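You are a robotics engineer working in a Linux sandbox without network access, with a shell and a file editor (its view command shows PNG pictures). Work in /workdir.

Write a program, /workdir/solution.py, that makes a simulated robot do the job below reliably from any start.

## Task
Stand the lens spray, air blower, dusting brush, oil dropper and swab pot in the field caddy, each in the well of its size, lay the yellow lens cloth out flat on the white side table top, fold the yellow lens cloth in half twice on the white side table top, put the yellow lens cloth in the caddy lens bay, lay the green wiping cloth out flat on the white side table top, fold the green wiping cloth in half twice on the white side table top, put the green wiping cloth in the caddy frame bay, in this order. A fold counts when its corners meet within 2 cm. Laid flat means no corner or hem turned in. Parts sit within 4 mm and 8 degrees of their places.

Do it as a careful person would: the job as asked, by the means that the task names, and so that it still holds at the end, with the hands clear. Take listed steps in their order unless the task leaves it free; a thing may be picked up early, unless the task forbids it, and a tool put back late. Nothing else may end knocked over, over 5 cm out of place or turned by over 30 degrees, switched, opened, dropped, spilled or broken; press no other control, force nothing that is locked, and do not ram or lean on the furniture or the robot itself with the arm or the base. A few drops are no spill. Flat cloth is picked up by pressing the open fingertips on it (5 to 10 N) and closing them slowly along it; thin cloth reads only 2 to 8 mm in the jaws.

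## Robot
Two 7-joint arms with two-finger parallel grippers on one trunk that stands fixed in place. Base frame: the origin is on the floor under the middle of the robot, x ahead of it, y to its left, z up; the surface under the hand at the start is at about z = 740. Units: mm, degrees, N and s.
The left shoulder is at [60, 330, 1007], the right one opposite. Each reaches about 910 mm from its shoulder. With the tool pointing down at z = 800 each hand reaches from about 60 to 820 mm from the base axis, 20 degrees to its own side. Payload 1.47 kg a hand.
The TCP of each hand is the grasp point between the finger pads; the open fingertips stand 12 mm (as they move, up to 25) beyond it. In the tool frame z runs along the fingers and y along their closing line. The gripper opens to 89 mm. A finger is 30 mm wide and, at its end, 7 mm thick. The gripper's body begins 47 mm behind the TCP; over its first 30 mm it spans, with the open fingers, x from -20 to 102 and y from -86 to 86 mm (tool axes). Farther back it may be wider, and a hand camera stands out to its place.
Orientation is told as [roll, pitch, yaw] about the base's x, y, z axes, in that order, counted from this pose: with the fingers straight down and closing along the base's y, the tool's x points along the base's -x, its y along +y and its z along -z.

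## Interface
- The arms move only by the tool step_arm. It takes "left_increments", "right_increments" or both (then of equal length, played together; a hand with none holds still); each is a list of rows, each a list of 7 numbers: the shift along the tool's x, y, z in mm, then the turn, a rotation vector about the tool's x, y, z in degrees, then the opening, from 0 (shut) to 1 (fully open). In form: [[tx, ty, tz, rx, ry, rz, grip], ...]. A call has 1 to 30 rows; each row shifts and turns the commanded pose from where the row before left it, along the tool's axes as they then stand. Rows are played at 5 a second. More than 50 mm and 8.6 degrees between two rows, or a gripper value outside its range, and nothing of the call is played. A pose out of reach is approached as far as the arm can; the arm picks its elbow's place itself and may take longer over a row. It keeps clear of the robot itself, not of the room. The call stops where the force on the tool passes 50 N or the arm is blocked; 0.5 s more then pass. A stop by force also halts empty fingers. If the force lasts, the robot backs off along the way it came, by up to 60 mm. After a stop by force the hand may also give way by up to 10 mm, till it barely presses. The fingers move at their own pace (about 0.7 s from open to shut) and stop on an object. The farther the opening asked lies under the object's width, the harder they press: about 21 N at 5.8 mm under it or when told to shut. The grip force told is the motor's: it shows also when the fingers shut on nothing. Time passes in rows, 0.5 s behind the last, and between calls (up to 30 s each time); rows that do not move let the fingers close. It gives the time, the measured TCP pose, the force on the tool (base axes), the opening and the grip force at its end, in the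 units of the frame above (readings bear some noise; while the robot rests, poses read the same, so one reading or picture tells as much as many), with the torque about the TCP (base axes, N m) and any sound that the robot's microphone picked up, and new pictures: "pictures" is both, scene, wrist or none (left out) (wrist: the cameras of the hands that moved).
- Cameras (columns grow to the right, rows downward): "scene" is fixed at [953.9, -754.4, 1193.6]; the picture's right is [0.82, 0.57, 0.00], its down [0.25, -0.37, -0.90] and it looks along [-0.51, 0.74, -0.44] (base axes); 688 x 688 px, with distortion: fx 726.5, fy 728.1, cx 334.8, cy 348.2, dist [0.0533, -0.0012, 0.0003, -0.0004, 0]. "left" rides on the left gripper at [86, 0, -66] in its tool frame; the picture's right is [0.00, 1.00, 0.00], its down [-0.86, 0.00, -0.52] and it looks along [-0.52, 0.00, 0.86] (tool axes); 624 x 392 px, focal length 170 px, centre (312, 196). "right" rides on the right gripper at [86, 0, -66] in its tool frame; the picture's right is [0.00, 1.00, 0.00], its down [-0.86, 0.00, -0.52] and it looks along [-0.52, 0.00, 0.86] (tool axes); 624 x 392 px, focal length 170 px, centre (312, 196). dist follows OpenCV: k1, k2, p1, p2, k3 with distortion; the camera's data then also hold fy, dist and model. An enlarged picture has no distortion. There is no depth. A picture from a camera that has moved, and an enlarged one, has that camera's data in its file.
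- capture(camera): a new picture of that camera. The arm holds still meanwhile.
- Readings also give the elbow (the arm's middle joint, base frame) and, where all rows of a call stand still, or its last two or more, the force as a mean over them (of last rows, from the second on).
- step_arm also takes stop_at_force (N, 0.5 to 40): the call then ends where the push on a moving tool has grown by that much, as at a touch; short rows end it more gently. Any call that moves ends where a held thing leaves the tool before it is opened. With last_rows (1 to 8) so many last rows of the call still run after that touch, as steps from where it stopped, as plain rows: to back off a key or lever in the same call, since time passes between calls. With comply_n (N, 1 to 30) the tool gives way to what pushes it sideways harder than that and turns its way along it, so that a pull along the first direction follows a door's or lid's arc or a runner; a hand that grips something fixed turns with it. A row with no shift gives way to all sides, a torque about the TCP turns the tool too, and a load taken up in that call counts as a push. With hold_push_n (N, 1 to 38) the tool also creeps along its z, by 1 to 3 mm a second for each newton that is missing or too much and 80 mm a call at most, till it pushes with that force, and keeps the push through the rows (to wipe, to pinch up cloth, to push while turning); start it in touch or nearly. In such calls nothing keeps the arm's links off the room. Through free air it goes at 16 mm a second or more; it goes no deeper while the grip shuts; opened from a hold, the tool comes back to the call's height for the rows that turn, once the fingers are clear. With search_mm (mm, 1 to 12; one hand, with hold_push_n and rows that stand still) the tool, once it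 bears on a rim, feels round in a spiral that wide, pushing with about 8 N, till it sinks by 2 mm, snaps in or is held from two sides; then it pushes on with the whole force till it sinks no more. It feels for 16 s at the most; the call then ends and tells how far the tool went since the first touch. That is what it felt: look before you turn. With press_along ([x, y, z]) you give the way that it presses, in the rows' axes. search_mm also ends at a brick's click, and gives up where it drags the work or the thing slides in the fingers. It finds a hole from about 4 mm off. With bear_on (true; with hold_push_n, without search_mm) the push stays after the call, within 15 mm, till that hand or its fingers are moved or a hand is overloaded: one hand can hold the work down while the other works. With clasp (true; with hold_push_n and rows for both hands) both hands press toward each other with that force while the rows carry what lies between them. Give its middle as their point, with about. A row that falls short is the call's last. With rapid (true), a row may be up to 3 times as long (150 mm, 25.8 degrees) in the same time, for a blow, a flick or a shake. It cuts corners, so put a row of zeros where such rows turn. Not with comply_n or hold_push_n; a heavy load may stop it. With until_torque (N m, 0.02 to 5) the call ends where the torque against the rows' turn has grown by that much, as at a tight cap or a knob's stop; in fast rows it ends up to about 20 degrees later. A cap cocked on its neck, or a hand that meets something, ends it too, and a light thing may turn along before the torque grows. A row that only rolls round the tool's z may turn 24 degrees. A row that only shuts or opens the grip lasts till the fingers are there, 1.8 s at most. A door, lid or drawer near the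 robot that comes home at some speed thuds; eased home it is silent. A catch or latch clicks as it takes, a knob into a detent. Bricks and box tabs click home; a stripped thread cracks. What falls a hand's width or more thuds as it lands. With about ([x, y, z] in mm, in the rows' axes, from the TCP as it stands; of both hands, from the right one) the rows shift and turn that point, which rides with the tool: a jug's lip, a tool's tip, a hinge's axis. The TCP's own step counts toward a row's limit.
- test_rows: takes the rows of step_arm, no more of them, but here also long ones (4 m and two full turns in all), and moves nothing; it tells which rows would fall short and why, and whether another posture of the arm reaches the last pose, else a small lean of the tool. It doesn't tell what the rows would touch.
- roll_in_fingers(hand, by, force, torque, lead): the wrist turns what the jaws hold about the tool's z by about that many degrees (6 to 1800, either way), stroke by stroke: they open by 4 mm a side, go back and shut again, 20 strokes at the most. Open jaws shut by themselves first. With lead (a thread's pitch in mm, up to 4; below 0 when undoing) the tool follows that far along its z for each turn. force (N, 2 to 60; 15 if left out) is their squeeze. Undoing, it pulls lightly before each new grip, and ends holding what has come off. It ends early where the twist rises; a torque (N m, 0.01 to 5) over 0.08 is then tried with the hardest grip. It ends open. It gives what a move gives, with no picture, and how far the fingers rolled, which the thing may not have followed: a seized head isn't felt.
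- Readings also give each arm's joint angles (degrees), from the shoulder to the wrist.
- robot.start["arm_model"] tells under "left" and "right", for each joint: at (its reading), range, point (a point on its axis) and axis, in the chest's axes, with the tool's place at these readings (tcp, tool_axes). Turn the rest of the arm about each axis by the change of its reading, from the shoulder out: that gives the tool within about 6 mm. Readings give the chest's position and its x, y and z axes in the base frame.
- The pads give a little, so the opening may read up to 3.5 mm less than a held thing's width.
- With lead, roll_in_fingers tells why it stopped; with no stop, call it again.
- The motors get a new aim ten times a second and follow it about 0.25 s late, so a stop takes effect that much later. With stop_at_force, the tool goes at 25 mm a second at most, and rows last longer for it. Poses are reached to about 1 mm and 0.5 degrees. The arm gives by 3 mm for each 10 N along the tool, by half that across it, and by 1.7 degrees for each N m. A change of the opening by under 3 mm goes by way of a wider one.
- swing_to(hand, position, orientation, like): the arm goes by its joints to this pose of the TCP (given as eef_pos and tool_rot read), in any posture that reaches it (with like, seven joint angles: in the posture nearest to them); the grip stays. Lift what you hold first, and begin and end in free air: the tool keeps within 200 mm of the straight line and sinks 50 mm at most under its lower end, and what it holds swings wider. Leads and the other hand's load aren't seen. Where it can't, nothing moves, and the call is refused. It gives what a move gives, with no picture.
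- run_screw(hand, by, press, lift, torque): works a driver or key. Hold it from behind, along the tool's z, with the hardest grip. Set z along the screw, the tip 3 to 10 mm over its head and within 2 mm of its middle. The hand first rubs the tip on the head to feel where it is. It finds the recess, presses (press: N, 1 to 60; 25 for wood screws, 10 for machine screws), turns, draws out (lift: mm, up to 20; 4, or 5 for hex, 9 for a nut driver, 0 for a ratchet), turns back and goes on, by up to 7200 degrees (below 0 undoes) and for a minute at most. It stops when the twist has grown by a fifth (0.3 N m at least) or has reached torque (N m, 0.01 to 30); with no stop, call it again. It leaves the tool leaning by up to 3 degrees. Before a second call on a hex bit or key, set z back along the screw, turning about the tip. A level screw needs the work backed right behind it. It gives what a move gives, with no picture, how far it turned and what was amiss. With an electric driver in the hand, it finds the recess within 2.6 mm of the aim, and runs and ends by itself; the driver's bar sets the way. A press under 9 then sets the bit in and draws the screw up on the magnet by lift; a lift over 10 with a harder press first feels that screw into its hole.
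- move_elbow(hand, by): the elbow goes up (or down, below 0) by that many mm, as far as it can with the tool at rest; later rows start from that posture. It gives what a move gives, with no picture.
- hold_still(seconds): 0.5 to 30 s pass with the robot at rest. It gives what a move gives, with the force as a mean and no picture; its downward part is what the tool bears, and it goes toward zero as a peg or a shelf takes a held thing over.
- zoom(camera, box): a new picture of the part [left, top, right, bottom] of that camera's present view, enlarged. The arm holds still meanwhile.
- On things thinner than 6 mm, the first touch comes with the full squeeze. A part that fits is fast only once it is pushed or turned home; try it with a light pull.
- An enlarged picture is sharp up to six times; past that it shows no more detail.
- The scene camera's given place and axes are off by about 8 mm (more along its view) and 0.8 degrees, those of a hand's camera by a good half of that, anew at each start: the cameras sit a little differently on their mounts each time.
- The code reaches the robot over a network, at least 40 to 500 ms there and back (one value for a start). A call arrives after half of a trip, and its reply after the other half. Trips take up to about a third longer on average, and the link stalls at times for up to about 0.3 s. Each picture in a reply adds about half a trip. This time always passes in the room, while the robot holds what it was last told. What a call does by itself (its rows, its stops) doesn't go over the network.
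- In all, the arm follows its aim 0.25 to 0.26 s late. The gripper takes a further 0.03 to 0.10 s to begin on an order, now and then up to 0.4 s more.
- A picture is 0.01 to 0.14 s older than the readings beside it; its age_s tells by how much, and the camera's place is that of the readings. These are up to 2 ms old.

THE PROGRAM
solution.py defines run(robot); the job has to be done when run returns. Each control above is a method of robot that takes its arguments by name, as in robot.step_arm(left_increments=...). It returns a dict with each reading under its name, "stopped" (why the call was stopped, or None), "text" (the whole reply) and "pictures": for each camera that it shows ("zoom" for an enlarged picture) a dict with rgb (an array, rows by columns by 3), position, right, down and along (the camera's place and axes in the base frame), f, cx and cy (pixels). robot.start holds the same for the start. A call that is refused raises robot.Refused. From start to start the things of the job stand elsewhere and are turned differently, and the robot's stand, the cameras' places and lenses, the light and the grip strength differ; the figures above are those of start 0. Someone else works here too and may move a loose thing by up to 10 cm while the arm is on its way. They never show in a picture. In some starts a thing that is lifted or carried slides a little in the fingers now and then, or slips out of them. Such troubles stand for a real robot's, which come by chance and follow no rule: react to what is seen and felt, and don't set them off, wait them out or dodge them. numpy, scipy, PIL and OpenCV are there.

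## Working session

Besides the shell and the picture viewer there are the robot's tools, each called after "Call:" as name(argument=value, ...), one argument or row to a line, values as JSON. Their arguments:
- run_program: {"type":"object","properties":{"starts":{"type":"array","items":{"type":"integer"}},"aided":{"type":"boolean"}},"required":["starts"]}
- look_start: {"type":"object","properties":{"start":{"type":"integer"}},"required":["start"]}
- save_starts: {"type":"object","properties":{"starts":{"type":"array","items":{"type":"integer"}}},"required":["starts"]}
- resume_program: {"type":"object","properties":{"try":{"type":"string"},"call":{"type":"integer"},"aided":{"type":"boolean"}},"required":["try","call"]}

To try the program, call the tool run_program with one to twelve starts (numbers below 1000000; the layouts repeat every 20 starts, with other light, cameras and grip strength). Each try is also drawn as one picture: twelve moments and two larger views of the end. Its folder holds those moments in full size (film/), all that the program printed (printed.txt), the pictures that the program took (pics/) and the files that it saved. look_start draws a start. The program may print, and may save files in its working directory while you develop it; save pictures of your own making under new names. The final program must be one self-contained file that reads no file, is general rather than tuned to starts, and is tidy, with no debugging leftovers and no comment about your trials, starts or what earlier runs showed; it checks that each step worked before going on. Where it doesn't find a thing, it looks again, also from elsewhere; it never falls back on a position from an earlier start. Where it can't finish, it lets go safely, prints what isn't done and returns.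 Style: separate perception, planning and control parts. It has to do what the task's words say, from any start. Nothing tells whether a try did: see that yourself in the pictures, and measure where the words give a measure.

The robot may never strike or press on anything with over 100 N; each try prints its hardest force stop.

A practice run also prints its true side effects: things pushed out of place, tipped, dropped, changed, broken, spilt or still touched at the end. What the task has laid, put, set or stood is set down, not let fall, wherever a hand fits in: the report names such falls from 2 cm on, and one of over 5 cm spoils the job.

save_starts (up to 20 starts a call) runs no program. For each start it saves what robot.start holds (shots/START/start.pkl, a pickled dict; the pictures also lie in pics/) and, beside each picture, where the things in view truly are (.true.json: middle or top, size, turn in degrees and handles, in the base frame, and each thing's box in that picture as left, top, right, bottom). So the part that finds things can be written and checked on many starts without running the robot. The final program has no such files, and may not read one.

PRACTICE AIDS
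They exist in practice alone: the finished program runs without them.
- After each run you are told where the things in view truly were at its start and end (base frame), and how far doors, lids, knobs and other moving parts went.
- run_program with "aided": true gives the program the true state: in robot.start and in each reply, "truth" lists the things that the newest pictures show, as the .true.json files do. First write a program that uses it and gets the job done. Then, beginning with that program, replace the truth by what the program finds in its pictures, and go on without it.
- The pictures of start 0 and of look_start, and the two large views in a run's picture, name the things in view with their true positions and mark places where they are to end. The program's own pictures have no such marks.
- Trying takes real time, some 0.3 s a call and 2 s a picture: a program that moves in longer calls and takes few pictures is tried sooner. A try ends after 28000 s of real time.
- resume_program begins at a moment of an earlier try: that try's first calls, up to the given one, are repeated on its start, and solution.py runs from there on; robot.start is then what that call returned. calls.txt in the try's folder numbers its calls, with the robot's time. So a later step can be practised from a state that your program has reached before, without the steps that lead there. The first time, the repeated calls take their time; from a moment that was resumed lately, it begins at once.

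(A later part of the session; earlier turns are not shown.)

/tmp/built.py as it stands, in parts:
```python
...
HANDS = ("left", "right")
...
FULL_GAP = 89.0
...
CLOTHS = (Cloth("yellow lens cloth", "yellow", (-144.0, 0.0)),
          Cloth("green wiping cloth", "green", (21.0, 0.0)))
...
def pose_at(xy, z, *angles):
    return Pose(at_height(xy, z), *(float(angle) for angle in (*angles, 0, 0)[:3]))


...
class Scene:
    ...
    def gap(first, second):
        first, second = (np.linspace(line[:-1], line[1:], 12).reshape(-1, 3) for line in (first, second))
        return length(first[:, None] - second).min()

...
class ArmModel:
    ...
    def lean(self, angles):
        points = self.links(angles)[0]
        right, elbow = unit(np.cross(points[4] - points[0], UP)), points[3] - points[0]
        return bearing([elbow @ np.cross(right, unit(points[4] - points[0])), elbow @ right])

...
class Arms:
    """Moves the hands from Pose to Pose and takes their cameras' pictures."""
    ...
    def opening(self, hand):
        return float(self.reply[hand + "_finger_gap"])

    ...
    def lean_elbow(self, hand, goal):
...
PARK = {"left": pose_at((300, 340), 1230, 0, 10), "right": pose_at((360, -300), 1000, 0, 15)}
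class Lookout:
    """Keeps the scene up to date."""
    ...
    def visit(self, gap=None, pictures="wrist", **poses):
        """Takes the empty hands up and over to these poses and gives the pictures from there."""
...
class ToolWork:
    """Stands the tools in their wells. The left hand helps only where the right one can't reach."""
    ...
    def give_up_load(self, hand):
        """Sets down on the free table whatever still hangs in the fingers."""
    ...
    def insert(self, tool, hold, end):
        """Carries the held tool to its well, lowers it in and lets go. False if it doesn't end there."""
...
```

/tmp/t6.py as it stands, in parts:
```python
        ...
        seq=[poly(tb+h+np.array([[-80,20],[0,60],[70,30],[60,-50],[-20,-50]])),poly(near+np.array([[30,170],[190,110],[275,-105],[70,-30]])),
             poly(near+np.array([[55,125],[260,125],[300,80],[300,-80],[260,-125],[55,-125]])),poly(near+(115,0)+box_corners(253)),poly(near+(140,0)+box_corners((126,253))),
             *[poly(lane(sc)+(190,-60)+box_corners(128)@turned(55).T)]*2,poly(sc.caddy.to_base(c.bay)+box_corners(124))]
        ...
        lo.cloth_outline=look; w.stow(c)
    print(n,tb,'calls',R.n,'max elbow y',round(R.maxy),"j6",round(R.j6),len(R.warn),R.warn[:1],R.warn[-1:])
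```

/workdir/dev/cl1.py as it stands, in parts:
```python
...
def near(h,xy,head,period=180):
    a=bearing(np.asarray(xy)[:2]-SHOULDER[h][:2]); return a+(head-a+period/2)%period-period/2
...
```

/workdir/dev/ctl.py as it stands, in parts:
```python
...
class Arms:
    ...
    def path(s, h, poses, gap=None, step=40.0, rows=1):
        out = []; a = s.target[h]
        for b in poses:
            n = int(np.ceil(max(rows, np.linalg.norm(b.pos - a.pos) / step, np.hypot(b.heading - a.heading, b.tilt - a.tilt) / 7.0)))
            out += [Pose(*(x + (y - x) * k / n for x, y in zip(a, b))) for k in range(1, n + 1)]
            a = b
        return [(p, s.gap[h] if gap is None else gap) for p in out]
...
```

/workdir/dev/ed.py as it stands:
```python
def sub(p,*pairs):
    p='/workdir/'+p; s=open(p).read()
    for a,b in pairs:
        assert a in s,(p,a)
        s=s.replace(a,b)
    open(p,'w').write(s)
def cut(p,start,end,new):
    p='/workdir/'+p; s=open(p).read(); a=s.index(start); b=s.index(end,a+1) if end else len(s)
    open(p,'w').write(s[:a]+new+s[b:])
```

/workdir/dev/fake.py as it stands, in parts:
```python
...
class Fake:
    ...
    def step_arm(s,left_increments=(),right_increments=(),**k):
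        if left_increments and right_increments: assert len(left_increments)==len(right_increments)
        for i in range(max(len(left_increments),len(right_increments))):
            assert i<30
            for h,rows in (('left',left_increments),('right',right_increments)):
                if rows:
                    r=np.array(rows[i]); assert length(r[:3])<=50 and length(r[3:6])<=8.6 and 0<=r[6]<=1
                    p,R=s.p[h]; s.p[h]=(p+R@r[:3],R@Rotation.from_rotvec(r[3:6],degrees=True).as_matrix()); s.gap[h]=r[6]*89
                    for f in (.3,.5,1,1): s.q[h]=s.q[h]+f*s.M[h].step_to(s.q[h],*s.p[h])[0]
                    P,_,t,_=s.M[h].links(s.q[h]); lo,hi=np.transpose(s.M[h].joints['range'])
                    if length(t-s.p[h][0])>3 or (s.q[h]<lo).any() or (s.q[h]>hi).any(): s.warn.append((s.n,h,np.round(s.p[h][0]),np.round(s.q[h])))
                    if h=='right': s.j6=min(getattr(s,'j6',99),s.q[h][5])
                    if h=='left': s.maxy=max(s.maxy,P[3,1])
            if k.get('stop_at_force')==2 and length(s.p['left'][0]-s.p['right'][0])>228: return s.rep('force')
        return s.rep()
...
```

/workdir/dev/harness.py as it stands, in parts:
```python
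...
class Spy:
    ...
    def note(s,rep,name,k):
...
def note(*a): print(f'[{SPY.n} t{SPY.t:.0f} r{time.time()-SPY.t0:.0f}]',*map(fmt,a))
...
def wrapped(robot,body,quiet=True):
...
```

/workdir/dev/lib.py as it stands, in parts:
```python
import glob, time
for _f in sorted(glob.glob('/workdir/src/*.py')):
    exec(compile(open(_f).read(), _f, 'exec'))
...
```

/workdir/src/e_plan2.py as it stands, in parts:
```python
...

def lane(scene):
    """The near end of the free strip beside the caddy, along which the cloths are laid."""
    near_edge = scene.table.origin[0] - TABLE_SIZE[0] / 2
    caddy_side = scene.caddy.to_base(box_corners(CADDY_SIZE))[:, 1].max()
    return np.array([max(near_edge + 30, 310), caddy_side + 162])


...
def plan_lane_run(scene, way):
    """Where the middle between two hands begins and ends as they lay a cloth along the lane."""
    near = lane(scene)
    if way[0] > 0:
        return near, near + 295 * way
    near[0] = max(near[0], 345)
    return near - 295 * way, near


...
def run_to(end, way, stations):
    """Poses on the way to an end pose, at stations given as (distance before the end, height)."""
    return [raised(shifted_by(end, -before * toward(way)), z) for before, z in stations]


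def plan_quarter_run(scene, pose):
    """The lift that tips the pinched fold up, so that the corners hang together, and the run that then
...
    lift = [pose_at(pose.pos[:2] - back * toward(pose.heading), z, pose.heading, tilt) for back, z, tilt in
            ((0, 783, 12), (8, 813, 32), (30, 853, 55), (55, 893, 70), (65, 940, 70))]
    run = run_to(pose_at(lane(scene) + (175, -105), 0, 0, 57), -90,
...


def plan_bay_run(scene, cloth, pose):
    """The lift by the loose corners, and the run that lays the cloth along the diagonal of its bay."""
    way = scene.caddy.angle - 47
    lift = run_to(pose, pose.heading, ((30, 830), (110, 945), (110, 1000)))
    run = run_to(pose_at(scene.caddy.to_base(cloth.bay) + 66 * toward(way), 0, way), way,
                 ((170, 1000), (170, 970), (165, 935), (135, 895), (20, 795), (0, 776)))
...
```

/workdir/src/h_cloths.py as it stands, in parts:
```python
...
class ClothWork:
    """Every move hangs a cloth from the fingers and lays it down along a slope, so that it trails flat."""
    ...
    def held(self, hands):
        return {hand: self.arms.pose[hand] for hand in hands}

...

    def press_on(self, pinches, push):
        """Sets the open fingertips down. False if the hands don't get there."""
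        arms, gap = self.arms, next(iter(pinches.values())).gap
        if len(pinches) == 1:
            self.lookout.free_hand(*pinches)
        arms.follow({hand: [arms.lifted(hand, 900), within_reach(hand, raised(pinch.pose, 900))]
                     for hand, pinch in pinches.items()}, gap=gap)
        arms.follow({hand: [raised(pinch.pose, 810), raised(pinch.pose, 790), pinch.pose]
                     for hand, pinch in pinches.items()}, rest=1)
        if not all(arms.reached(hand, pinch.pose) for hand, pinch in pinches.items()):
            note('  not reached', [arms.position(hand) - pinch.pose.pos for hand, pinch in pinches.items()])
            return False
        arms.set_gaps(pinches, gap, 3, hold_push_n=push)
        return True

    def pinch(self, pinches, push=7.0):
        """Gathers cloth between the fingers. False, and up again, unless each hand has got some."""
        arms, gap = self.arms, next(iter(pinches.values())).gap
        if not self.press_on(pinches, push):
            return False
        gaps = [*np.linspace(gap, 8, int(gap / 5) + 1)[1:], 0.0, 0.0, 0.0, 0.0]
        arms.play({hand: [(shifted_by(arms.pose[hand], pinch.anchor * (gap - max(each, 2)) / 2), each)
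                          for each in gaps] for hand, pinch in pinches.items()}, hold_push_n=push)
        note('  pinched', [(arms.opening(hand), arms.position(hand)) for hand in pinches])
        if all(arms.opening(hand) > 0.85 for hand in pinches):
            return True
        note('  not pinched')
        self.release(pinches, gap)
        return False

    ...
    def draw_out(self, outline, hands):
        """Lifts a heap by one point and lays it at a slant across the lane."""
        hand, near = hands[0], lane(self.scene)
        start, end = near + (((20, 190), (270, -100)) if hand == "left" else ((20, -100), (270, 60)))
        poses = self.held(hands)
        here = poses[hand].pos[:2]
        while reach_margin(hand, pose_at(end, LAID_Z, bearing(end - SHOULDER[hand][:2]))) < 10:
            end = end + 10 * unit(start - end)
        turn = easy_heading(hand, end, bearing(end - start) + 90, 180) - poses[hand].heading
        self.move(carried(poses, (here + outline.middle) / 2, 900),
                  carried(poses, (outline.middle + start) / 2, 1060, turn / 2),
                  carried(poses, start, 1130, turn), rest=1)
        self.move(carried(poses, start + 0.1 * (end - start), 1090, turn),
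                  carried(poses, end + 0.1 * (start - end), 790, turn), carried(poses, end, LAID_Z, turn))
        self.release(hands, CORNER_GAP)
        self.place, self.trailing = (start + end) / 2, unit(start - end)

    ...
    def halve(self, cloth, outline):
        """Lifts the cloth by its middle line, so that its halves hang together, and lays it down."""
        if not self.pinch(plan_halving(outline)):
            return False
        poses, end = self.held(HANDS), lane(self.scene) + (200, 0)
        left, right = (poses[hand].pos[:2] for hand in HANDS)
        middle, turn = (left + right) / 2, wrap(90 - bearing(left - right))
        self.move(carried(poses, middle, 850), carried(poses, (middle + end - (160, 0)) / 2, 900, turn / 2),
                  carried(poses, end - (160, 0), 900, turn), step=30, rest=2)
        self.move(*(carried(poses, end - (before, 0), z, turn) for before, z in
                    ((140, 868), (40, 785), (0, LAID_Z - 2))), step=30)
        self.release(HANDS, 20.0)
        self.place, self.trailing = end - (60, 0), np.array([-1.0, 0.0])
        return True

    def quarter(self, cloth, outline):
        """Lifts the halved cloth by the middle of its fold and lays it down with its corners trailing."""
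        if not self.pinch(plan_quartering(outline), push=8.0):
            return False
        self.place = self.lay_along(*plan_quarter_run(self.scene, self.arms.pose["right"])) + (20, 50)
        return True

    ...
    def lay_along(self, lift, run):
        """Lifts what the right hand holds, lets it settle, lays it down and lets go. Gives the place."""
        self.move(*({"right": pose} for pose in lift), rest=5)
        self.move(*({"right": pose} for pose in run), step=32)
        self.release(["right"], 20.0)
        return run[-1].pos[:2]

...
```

```bash
cd /workdir; python3 - <<'E'
import sys; sys.path.insert(0,'dev')
from ed import *
sub('src/e_plan2.py',('((245, 935), (220, 905), (135, 865), (30, 788), (0, 774)))','((260, 940), (260, 922), (160, 897), (25, 788), (0, 774)))'),
('''    lays the cloth across the lane with its corners trailing."""''','''    lays the cloth across the lane. It touches down at a flat angle, or a corner would tuck under."""'''),
('''0, 0, 57), -90,
                 ((260, 940), (260, 922), (160, 897), (25, 788), (0, 774)))
    return lift + run[:1], run[1:]''','''0, 0, 57), -90,
                 ((260, 940), (260, 922), (160, 897), (25, 788), (0, 774)))
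    return lift + run[:2], run[2:]'''),
('''(20, 795), (0, 776)))
    return lift + run[:1], run[1:]''','''(20, 795), (0, 776)))
    return lift + run[:2], run[2:]'''))
sub('src/h_cloths.py',('for pose in lift), rest=2)','for pose in lift), rest=5)'))
E
cat > src/i_job.py <<'E'


# ======================================================================================
# The job
# ======================================================================================

def clear_hands(arms, lookout, tools):
    """Sets down whatever a hand still holds, and parks both hands."""
    for hand in HANDS:
        if arms.gap[hand] < arms.opening(hand) - 1.0:
            tools.give_up_load(hand)
    lookout.visit(FULL_GAP / 2, "none", **PARK)


def run(robot):
    arms = Arms(robot)
    lookout = Lookout(arms)
    tools, cloths = ToolWork(arms, lookout), ClothWork(arms, lookout)
    steps = [("look over the table", lookout.first_look),
             ("stand the five tools in their wells", tools.stand_in_wells)]
    steps += [(f"lay flat, fold and stow the {cloth.name}", functools.partial(cloths.stow, cloth))
              for cloth in CLOTHS]
    try:
        while steps:
            steps[0][1]()
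            print("Done:", steps.pop(0)[0])
    except (Trouble, robot.Refused) as trouble:
        print("Stopped:", trouble)
        for name, _ in steps:
            print("Not done:", name)
    clear_hands(arms, lookout, tools)
E
cat > dev/build.py <<'E'
import glob,re,sys,ast
parts=[''.join(l for l in open(f) if 'note(' not in l).strip('\n') for f in sorted(glob.glob('/workdir/src/*.py'))]
s='\n\n\n'.join(parts)+'\n'; s=re.sub(r'\n{4,}','\n\n\n',s); ast.parse(s)
open(sys.argv[1] if len(sys.argv)>1 else '/workdir/solution.py','w').write(s); print(s.count('\n'),'lines; longest',max(map(len,s.split('\n'))))
E
cat > dev/whole.py <<'E'
import sys; sys.path.insert(0,'/workdir/dev')
from harness import *
def body(robot):
    lib.FOLDING_TRIES=2; lib.LAYING_TRIES=8
    lib.run(robot)
def run(robot): wrapped(robot,body)
E
python3 dev/build.py /tmp/built.py; sed -i 's/poly(plan_quarter_run(sc)\[-1\].pos\[:2\]+(-65,9)+box_corners(124)@turned(55).T)/*[poly(lane(sc)+(190,-60)+box_corners(128)@turned(55).T)]*2/; s/box_corners(247)/box_corners(253)/; s/box_corners((124,247))/box_corners((126,253))/' /tmp/t6.py; python3 /tmp/t6.py; cp dev/whole.py solution.py
```

```text
1978 lines; longest 115
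0 [610.  98.] calls 158 max elbow y 249 j6 25 0 [] []
1 [660.  98.] calls 155 max elbow y 244 j6 -29 9 [(58, 'right', array([ 470., -164.,  967.]), array([ 185.,   24., -160.,  153.,  -22.,   18.,   44.]))] [(58, 'right', array([ 360., -300., 1000.]), array([ 195.,   49., -186.,  155.,   -9.,   60.,   13.]))]
4 [560. 198.] calls 164 max elbow y 244 j6 28 0 [] []
5 [560.  98.] calls 159 max elbow y 254 j6 22 0 [] []
6 [560. 148.] calls 160 max elbow y 248 j6 26 0 [] []
8 [510.  99.] calls 161 max elbow y 254 j6 23 0 [] []
10 [510. 148.] calls 165 max elbow y 249 j6 26 0 [] []
14 [610. 148.] calls 159 max elbow y 244 j6 15 0 [] []
18 [610.  99.] calls 160 max elbow y 256 j6 25 0 [] []
```

```bash
cd /workdir; python3 /tmp/t6.py 1 | sed -n 1,400p | awk '$1>=44 && $1<=60' | cut -c1-150
```

```text
44 R [445. -36. 900.] [ 45.   7.  -7. 120.   1.  53. -53.]  L [445. 188. 900.] 131.0
45 R [605. -37. 770.] [ 34.  43.  -7.  89.   7.  48. -66.]  L [605. 189. 770.] 113.0
45   release [(1.5, array([605. , 188.5, 770. ])), (1.5, array([605. , -36.5, 770. ]))]
46 R [605. -37. 770.] [ 34.  43.  -7.  89.   7.  48. -66.]  L [605. 189. 770.] 113.0
47 R [605. -37. 820.] [ 35.  38.  -8.  88.   6.  54. -65.]  L [605. 189. 820.] 120.0
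48 R [ 360. -300. 1000.] [ 16. -49.  -8. 155. -10.  60.  14.]  L [ 472.   76. 1030.] 210.0
48 SEEN yellow 32258 [126. 253.] [0. 0. 0. 0.]  0
48 STEP halve True True
49 R [ 360. -300. 1000.] [ 16. -49.  -8. 155. -10.  60.  14.]  L [ 300.  340. 1230.] 229.0
50 R [592.  76. 900.] [33. 45.  8. 63. -6. 72. 40.]  L [ 300.  340. 1230.] 229.0
51 R [592.  76. 767.] [33. 53.  7. 71. -7. 56. 41.]  L [ 300.  340. 1230.] 229.0
52 R [592.  76. 767.] [33. 53.  7. 71. -7. 56. 41.]  L [ 300.  340. 1230.] 229.0
53 R [592.  76. 767.] [33. 53.  7. 71. -7. 56. 41.]  L [ 300.  340. 1230.] 229.0
53   pinched [(1.5, array([592.  ,  76.  , 767.41]))]
54 R [580. 231. 922.] [ 80.  52. -38.  76. -38.  33.  90.]  L [ 300.  340. 1230.] 229.0
55 R [580. -29. 774.] [100.  84. -79. 122. -48. -29. 130.]  L [ 300.  340. 1230.] 229.0
55   release [(1.5, array([580., -29., 774.]))]
56 R [580. -29. 774.] [100.  84. -79. 122. -48. -29. 130.]  L [ 300.  340. 1230.] 229.0
57 R [580. -29. 824.] [100.  75. -82. 123. -56. -26. 129.]  L [ 300.  340. 1230.] 229.0
58 R [580. -29. 824.] [100.  75. -82. 123. -56. -26. 129.]  L [ 300.  340. 1230.] 206.0
59 R [ 360. -300. 1000.] [ 195.   49. -186.  155.   -9.   60.   13.]  L [ 527.   21. 1030.] 153.0
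59   untwist [ 194.74   49.11 -186.32  154.77   -8.53   59.59   13.35]
60 R [ 360. -300. 1000.] [  6. -49.   1. 155.  -1.  59.   7.]  L [ 527.   21. 1030.] 153.0
60 SEEN yellow 16565 [128.69 128.69] [0. 0. 0. 0.]  0
60 STEP quarter True True
60   tip Pose(pos=array([580.24,  96.98, 762.43]), heading=100.2039667245915, tilt=0.0, roll=0.0) [0. 0. 0.]
```

```bash
cd /workdir; python3 - <<'E'
import sys; sys.path.insert(0,'dev')
from ed import *
sub('src/e_plan2.py',('''    run = run_to(pose_at(lane(scene) + (175, -105), 0, 0, 57), -90,
''','''    end = pose_at((max(lane(scene)[0] + 100, 485), lane(scene)[1] - 105), 0, 0, 57)
    run = run_to(end, -90,
'''),('''run_to(end, -90,
                 ((260''','''run_to(end, -90, ((260'''))
E
sed -i 's/print(n,tb,/print(n,tb,"lean",round(R.ml),/' /tmp/t6.py; sed -i "s/if h=='right': s.j6=/if h=='right': s.ml=min(getattr(s,'ml',99),s.M[h].lean(s.q[h])); s.j6=/" dev/fake.py; python3 /tmp/t6.py
```

```text
0 [610.  98.] lean -12 calls 159 max elbow y 256 j6 25 0 [] []
1 [660.  98.] lean -86 calls 155 max elbow y 244 j6 -67 0 [] []
4 [560. 198.] lean -21 calls 164 max elbow y 244 j6 28 0 [] []
5 [560.  98.] lean -19 calls 159 max elbow y 254 j6 22 0 [] []
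6 [560. 148.] lean -22 calls 160 max elbow y 248 j6 26 0 [] []
8 [510.  99.] lean -16 calls 161 max elbow y 254 j6 23 0 [] []
10 [510. 148.] lean -18 calls 165 max elbow y 249 j6 26 0 [] []
14 [610. 148.] lean -27 calls 157 max elbow y 244 j6 22 0 [] []
18 [610.  99.] lean -12 calls 159 max elbow y 256 j6 26 0 [] []
```

```bash
cd /workdir; python3 - <<'E'
import sys; sys.path.insert(0,'dev')
from ed import *
sub('src/h_cloths.py',('poses, end = self.held(HANDS), lane(self.scene) + (200, 0)','poses, end = self.held(HANDS), lane_place(self.scene, 160, 510)'),
('''    def press_on(self, pinches, push):
        """Sets the open fingertips down. False if the hands don't get there."""''','''    def press_on(self, pinches, push, lean=None):
        """Sets the open fingertips down, the right elbow at this lean. False if the hands don't get there."""'''),
('''                     for hand, pinch in pinches.items()}, gap=gap)
''','''                     for hand, pinch in pinches.items()}, gap=gap)
        if lean is not None:
            arms.lean_elbow("right", lean)
'''),('def pinch(self, pinches, push=7.0):','def pinch(self, pinches, push=7.0, lean=None):'),('if not self.press_on(pinches, push):','if not self.press_on(pinches, push, lean):'),
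('push=8.0)','push=8.0, lean=30.0)'))
sub('src/e_plan2.py',('''def lane(scene):
    """The near end of the free strip beside the caddy, along which the cloths are laid."""
''','''def lane_place(scene, past=0.0, least=310.0):
    """A place in the free strip beside the caddy, along which the cloths are laid: so far past its
    near end, and at least so far ahead of the robot."""
'''),('max(near_edge + 30, 310)','max(near_edge + 30 + past, least)'),
('pose_at((max(lane(scene)[0] + 100, 485), lane(scene)[1] - 105), 0, 0, 57)','pose_at(lane_place(scene, 100, 485) - (0, 105), 0, 0, 57)'),
('''    near = lane(scene)
    if way[0] > 0:
        return near, near + 295 * way
    near[0] = max(near[0], 345)
    return near - 295 * way, near
''','''    near = lane_place(scene, 0, 310 if way[0] > 0 else 345)
    return (near, near + 295 * way) if way[0] > 0 else (near - 295 * way, near)
'''))
sub('src/h_cloths.py',('lane(self.scene)','lane_place(self.scene)'))
E
sed -i 's/lane(sc)/lane_place(sc)/g; s/poly(near+(140,0)+box/poly(lane_place(sc,160,510)-(60,0)+box/; s/poly(lane_place(sc)+(190,-60)/poly(lane_place(sc,100,485)+(15,-60)/' /tmp/t6.py; grep -n "lane(" src/*.py; python3 /tmp/t6.py
```

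```text
src/b_view.py:41:    def on_plane(self, pixels, z):
0 [610.  98.] lean -12 calls 161 max elbow y 251 j6 21 0 [] []
1 [660.  98.] lean -10 calls 156 max elbow y 244 j6 22 0 [] []
4 [560. 198.] lean -13 calls 166 max elbow y 244 j6 30 0 [] []
5 [560.  98.] lean -13 calls 161 max elbow y 254 j6 21 0 [] []
6 [560. 148.] lean -12 calls 162 max elbow y 248 j6 26 0 [] []
8 [510.  99.] lean -16 calls 163 max elbow y 254 j6 22 0 [] []
10 [510. 148.] lean -13 calls 167 max elbow y 249 j6 26 0 [] []
14 [610. 148.] lean -10 calls 158 max elbow y 249 j6 26 0 [] []
18 [610.  99.] lean -12 calls 162 max elbow y 251 j6 22 0 [] []
```

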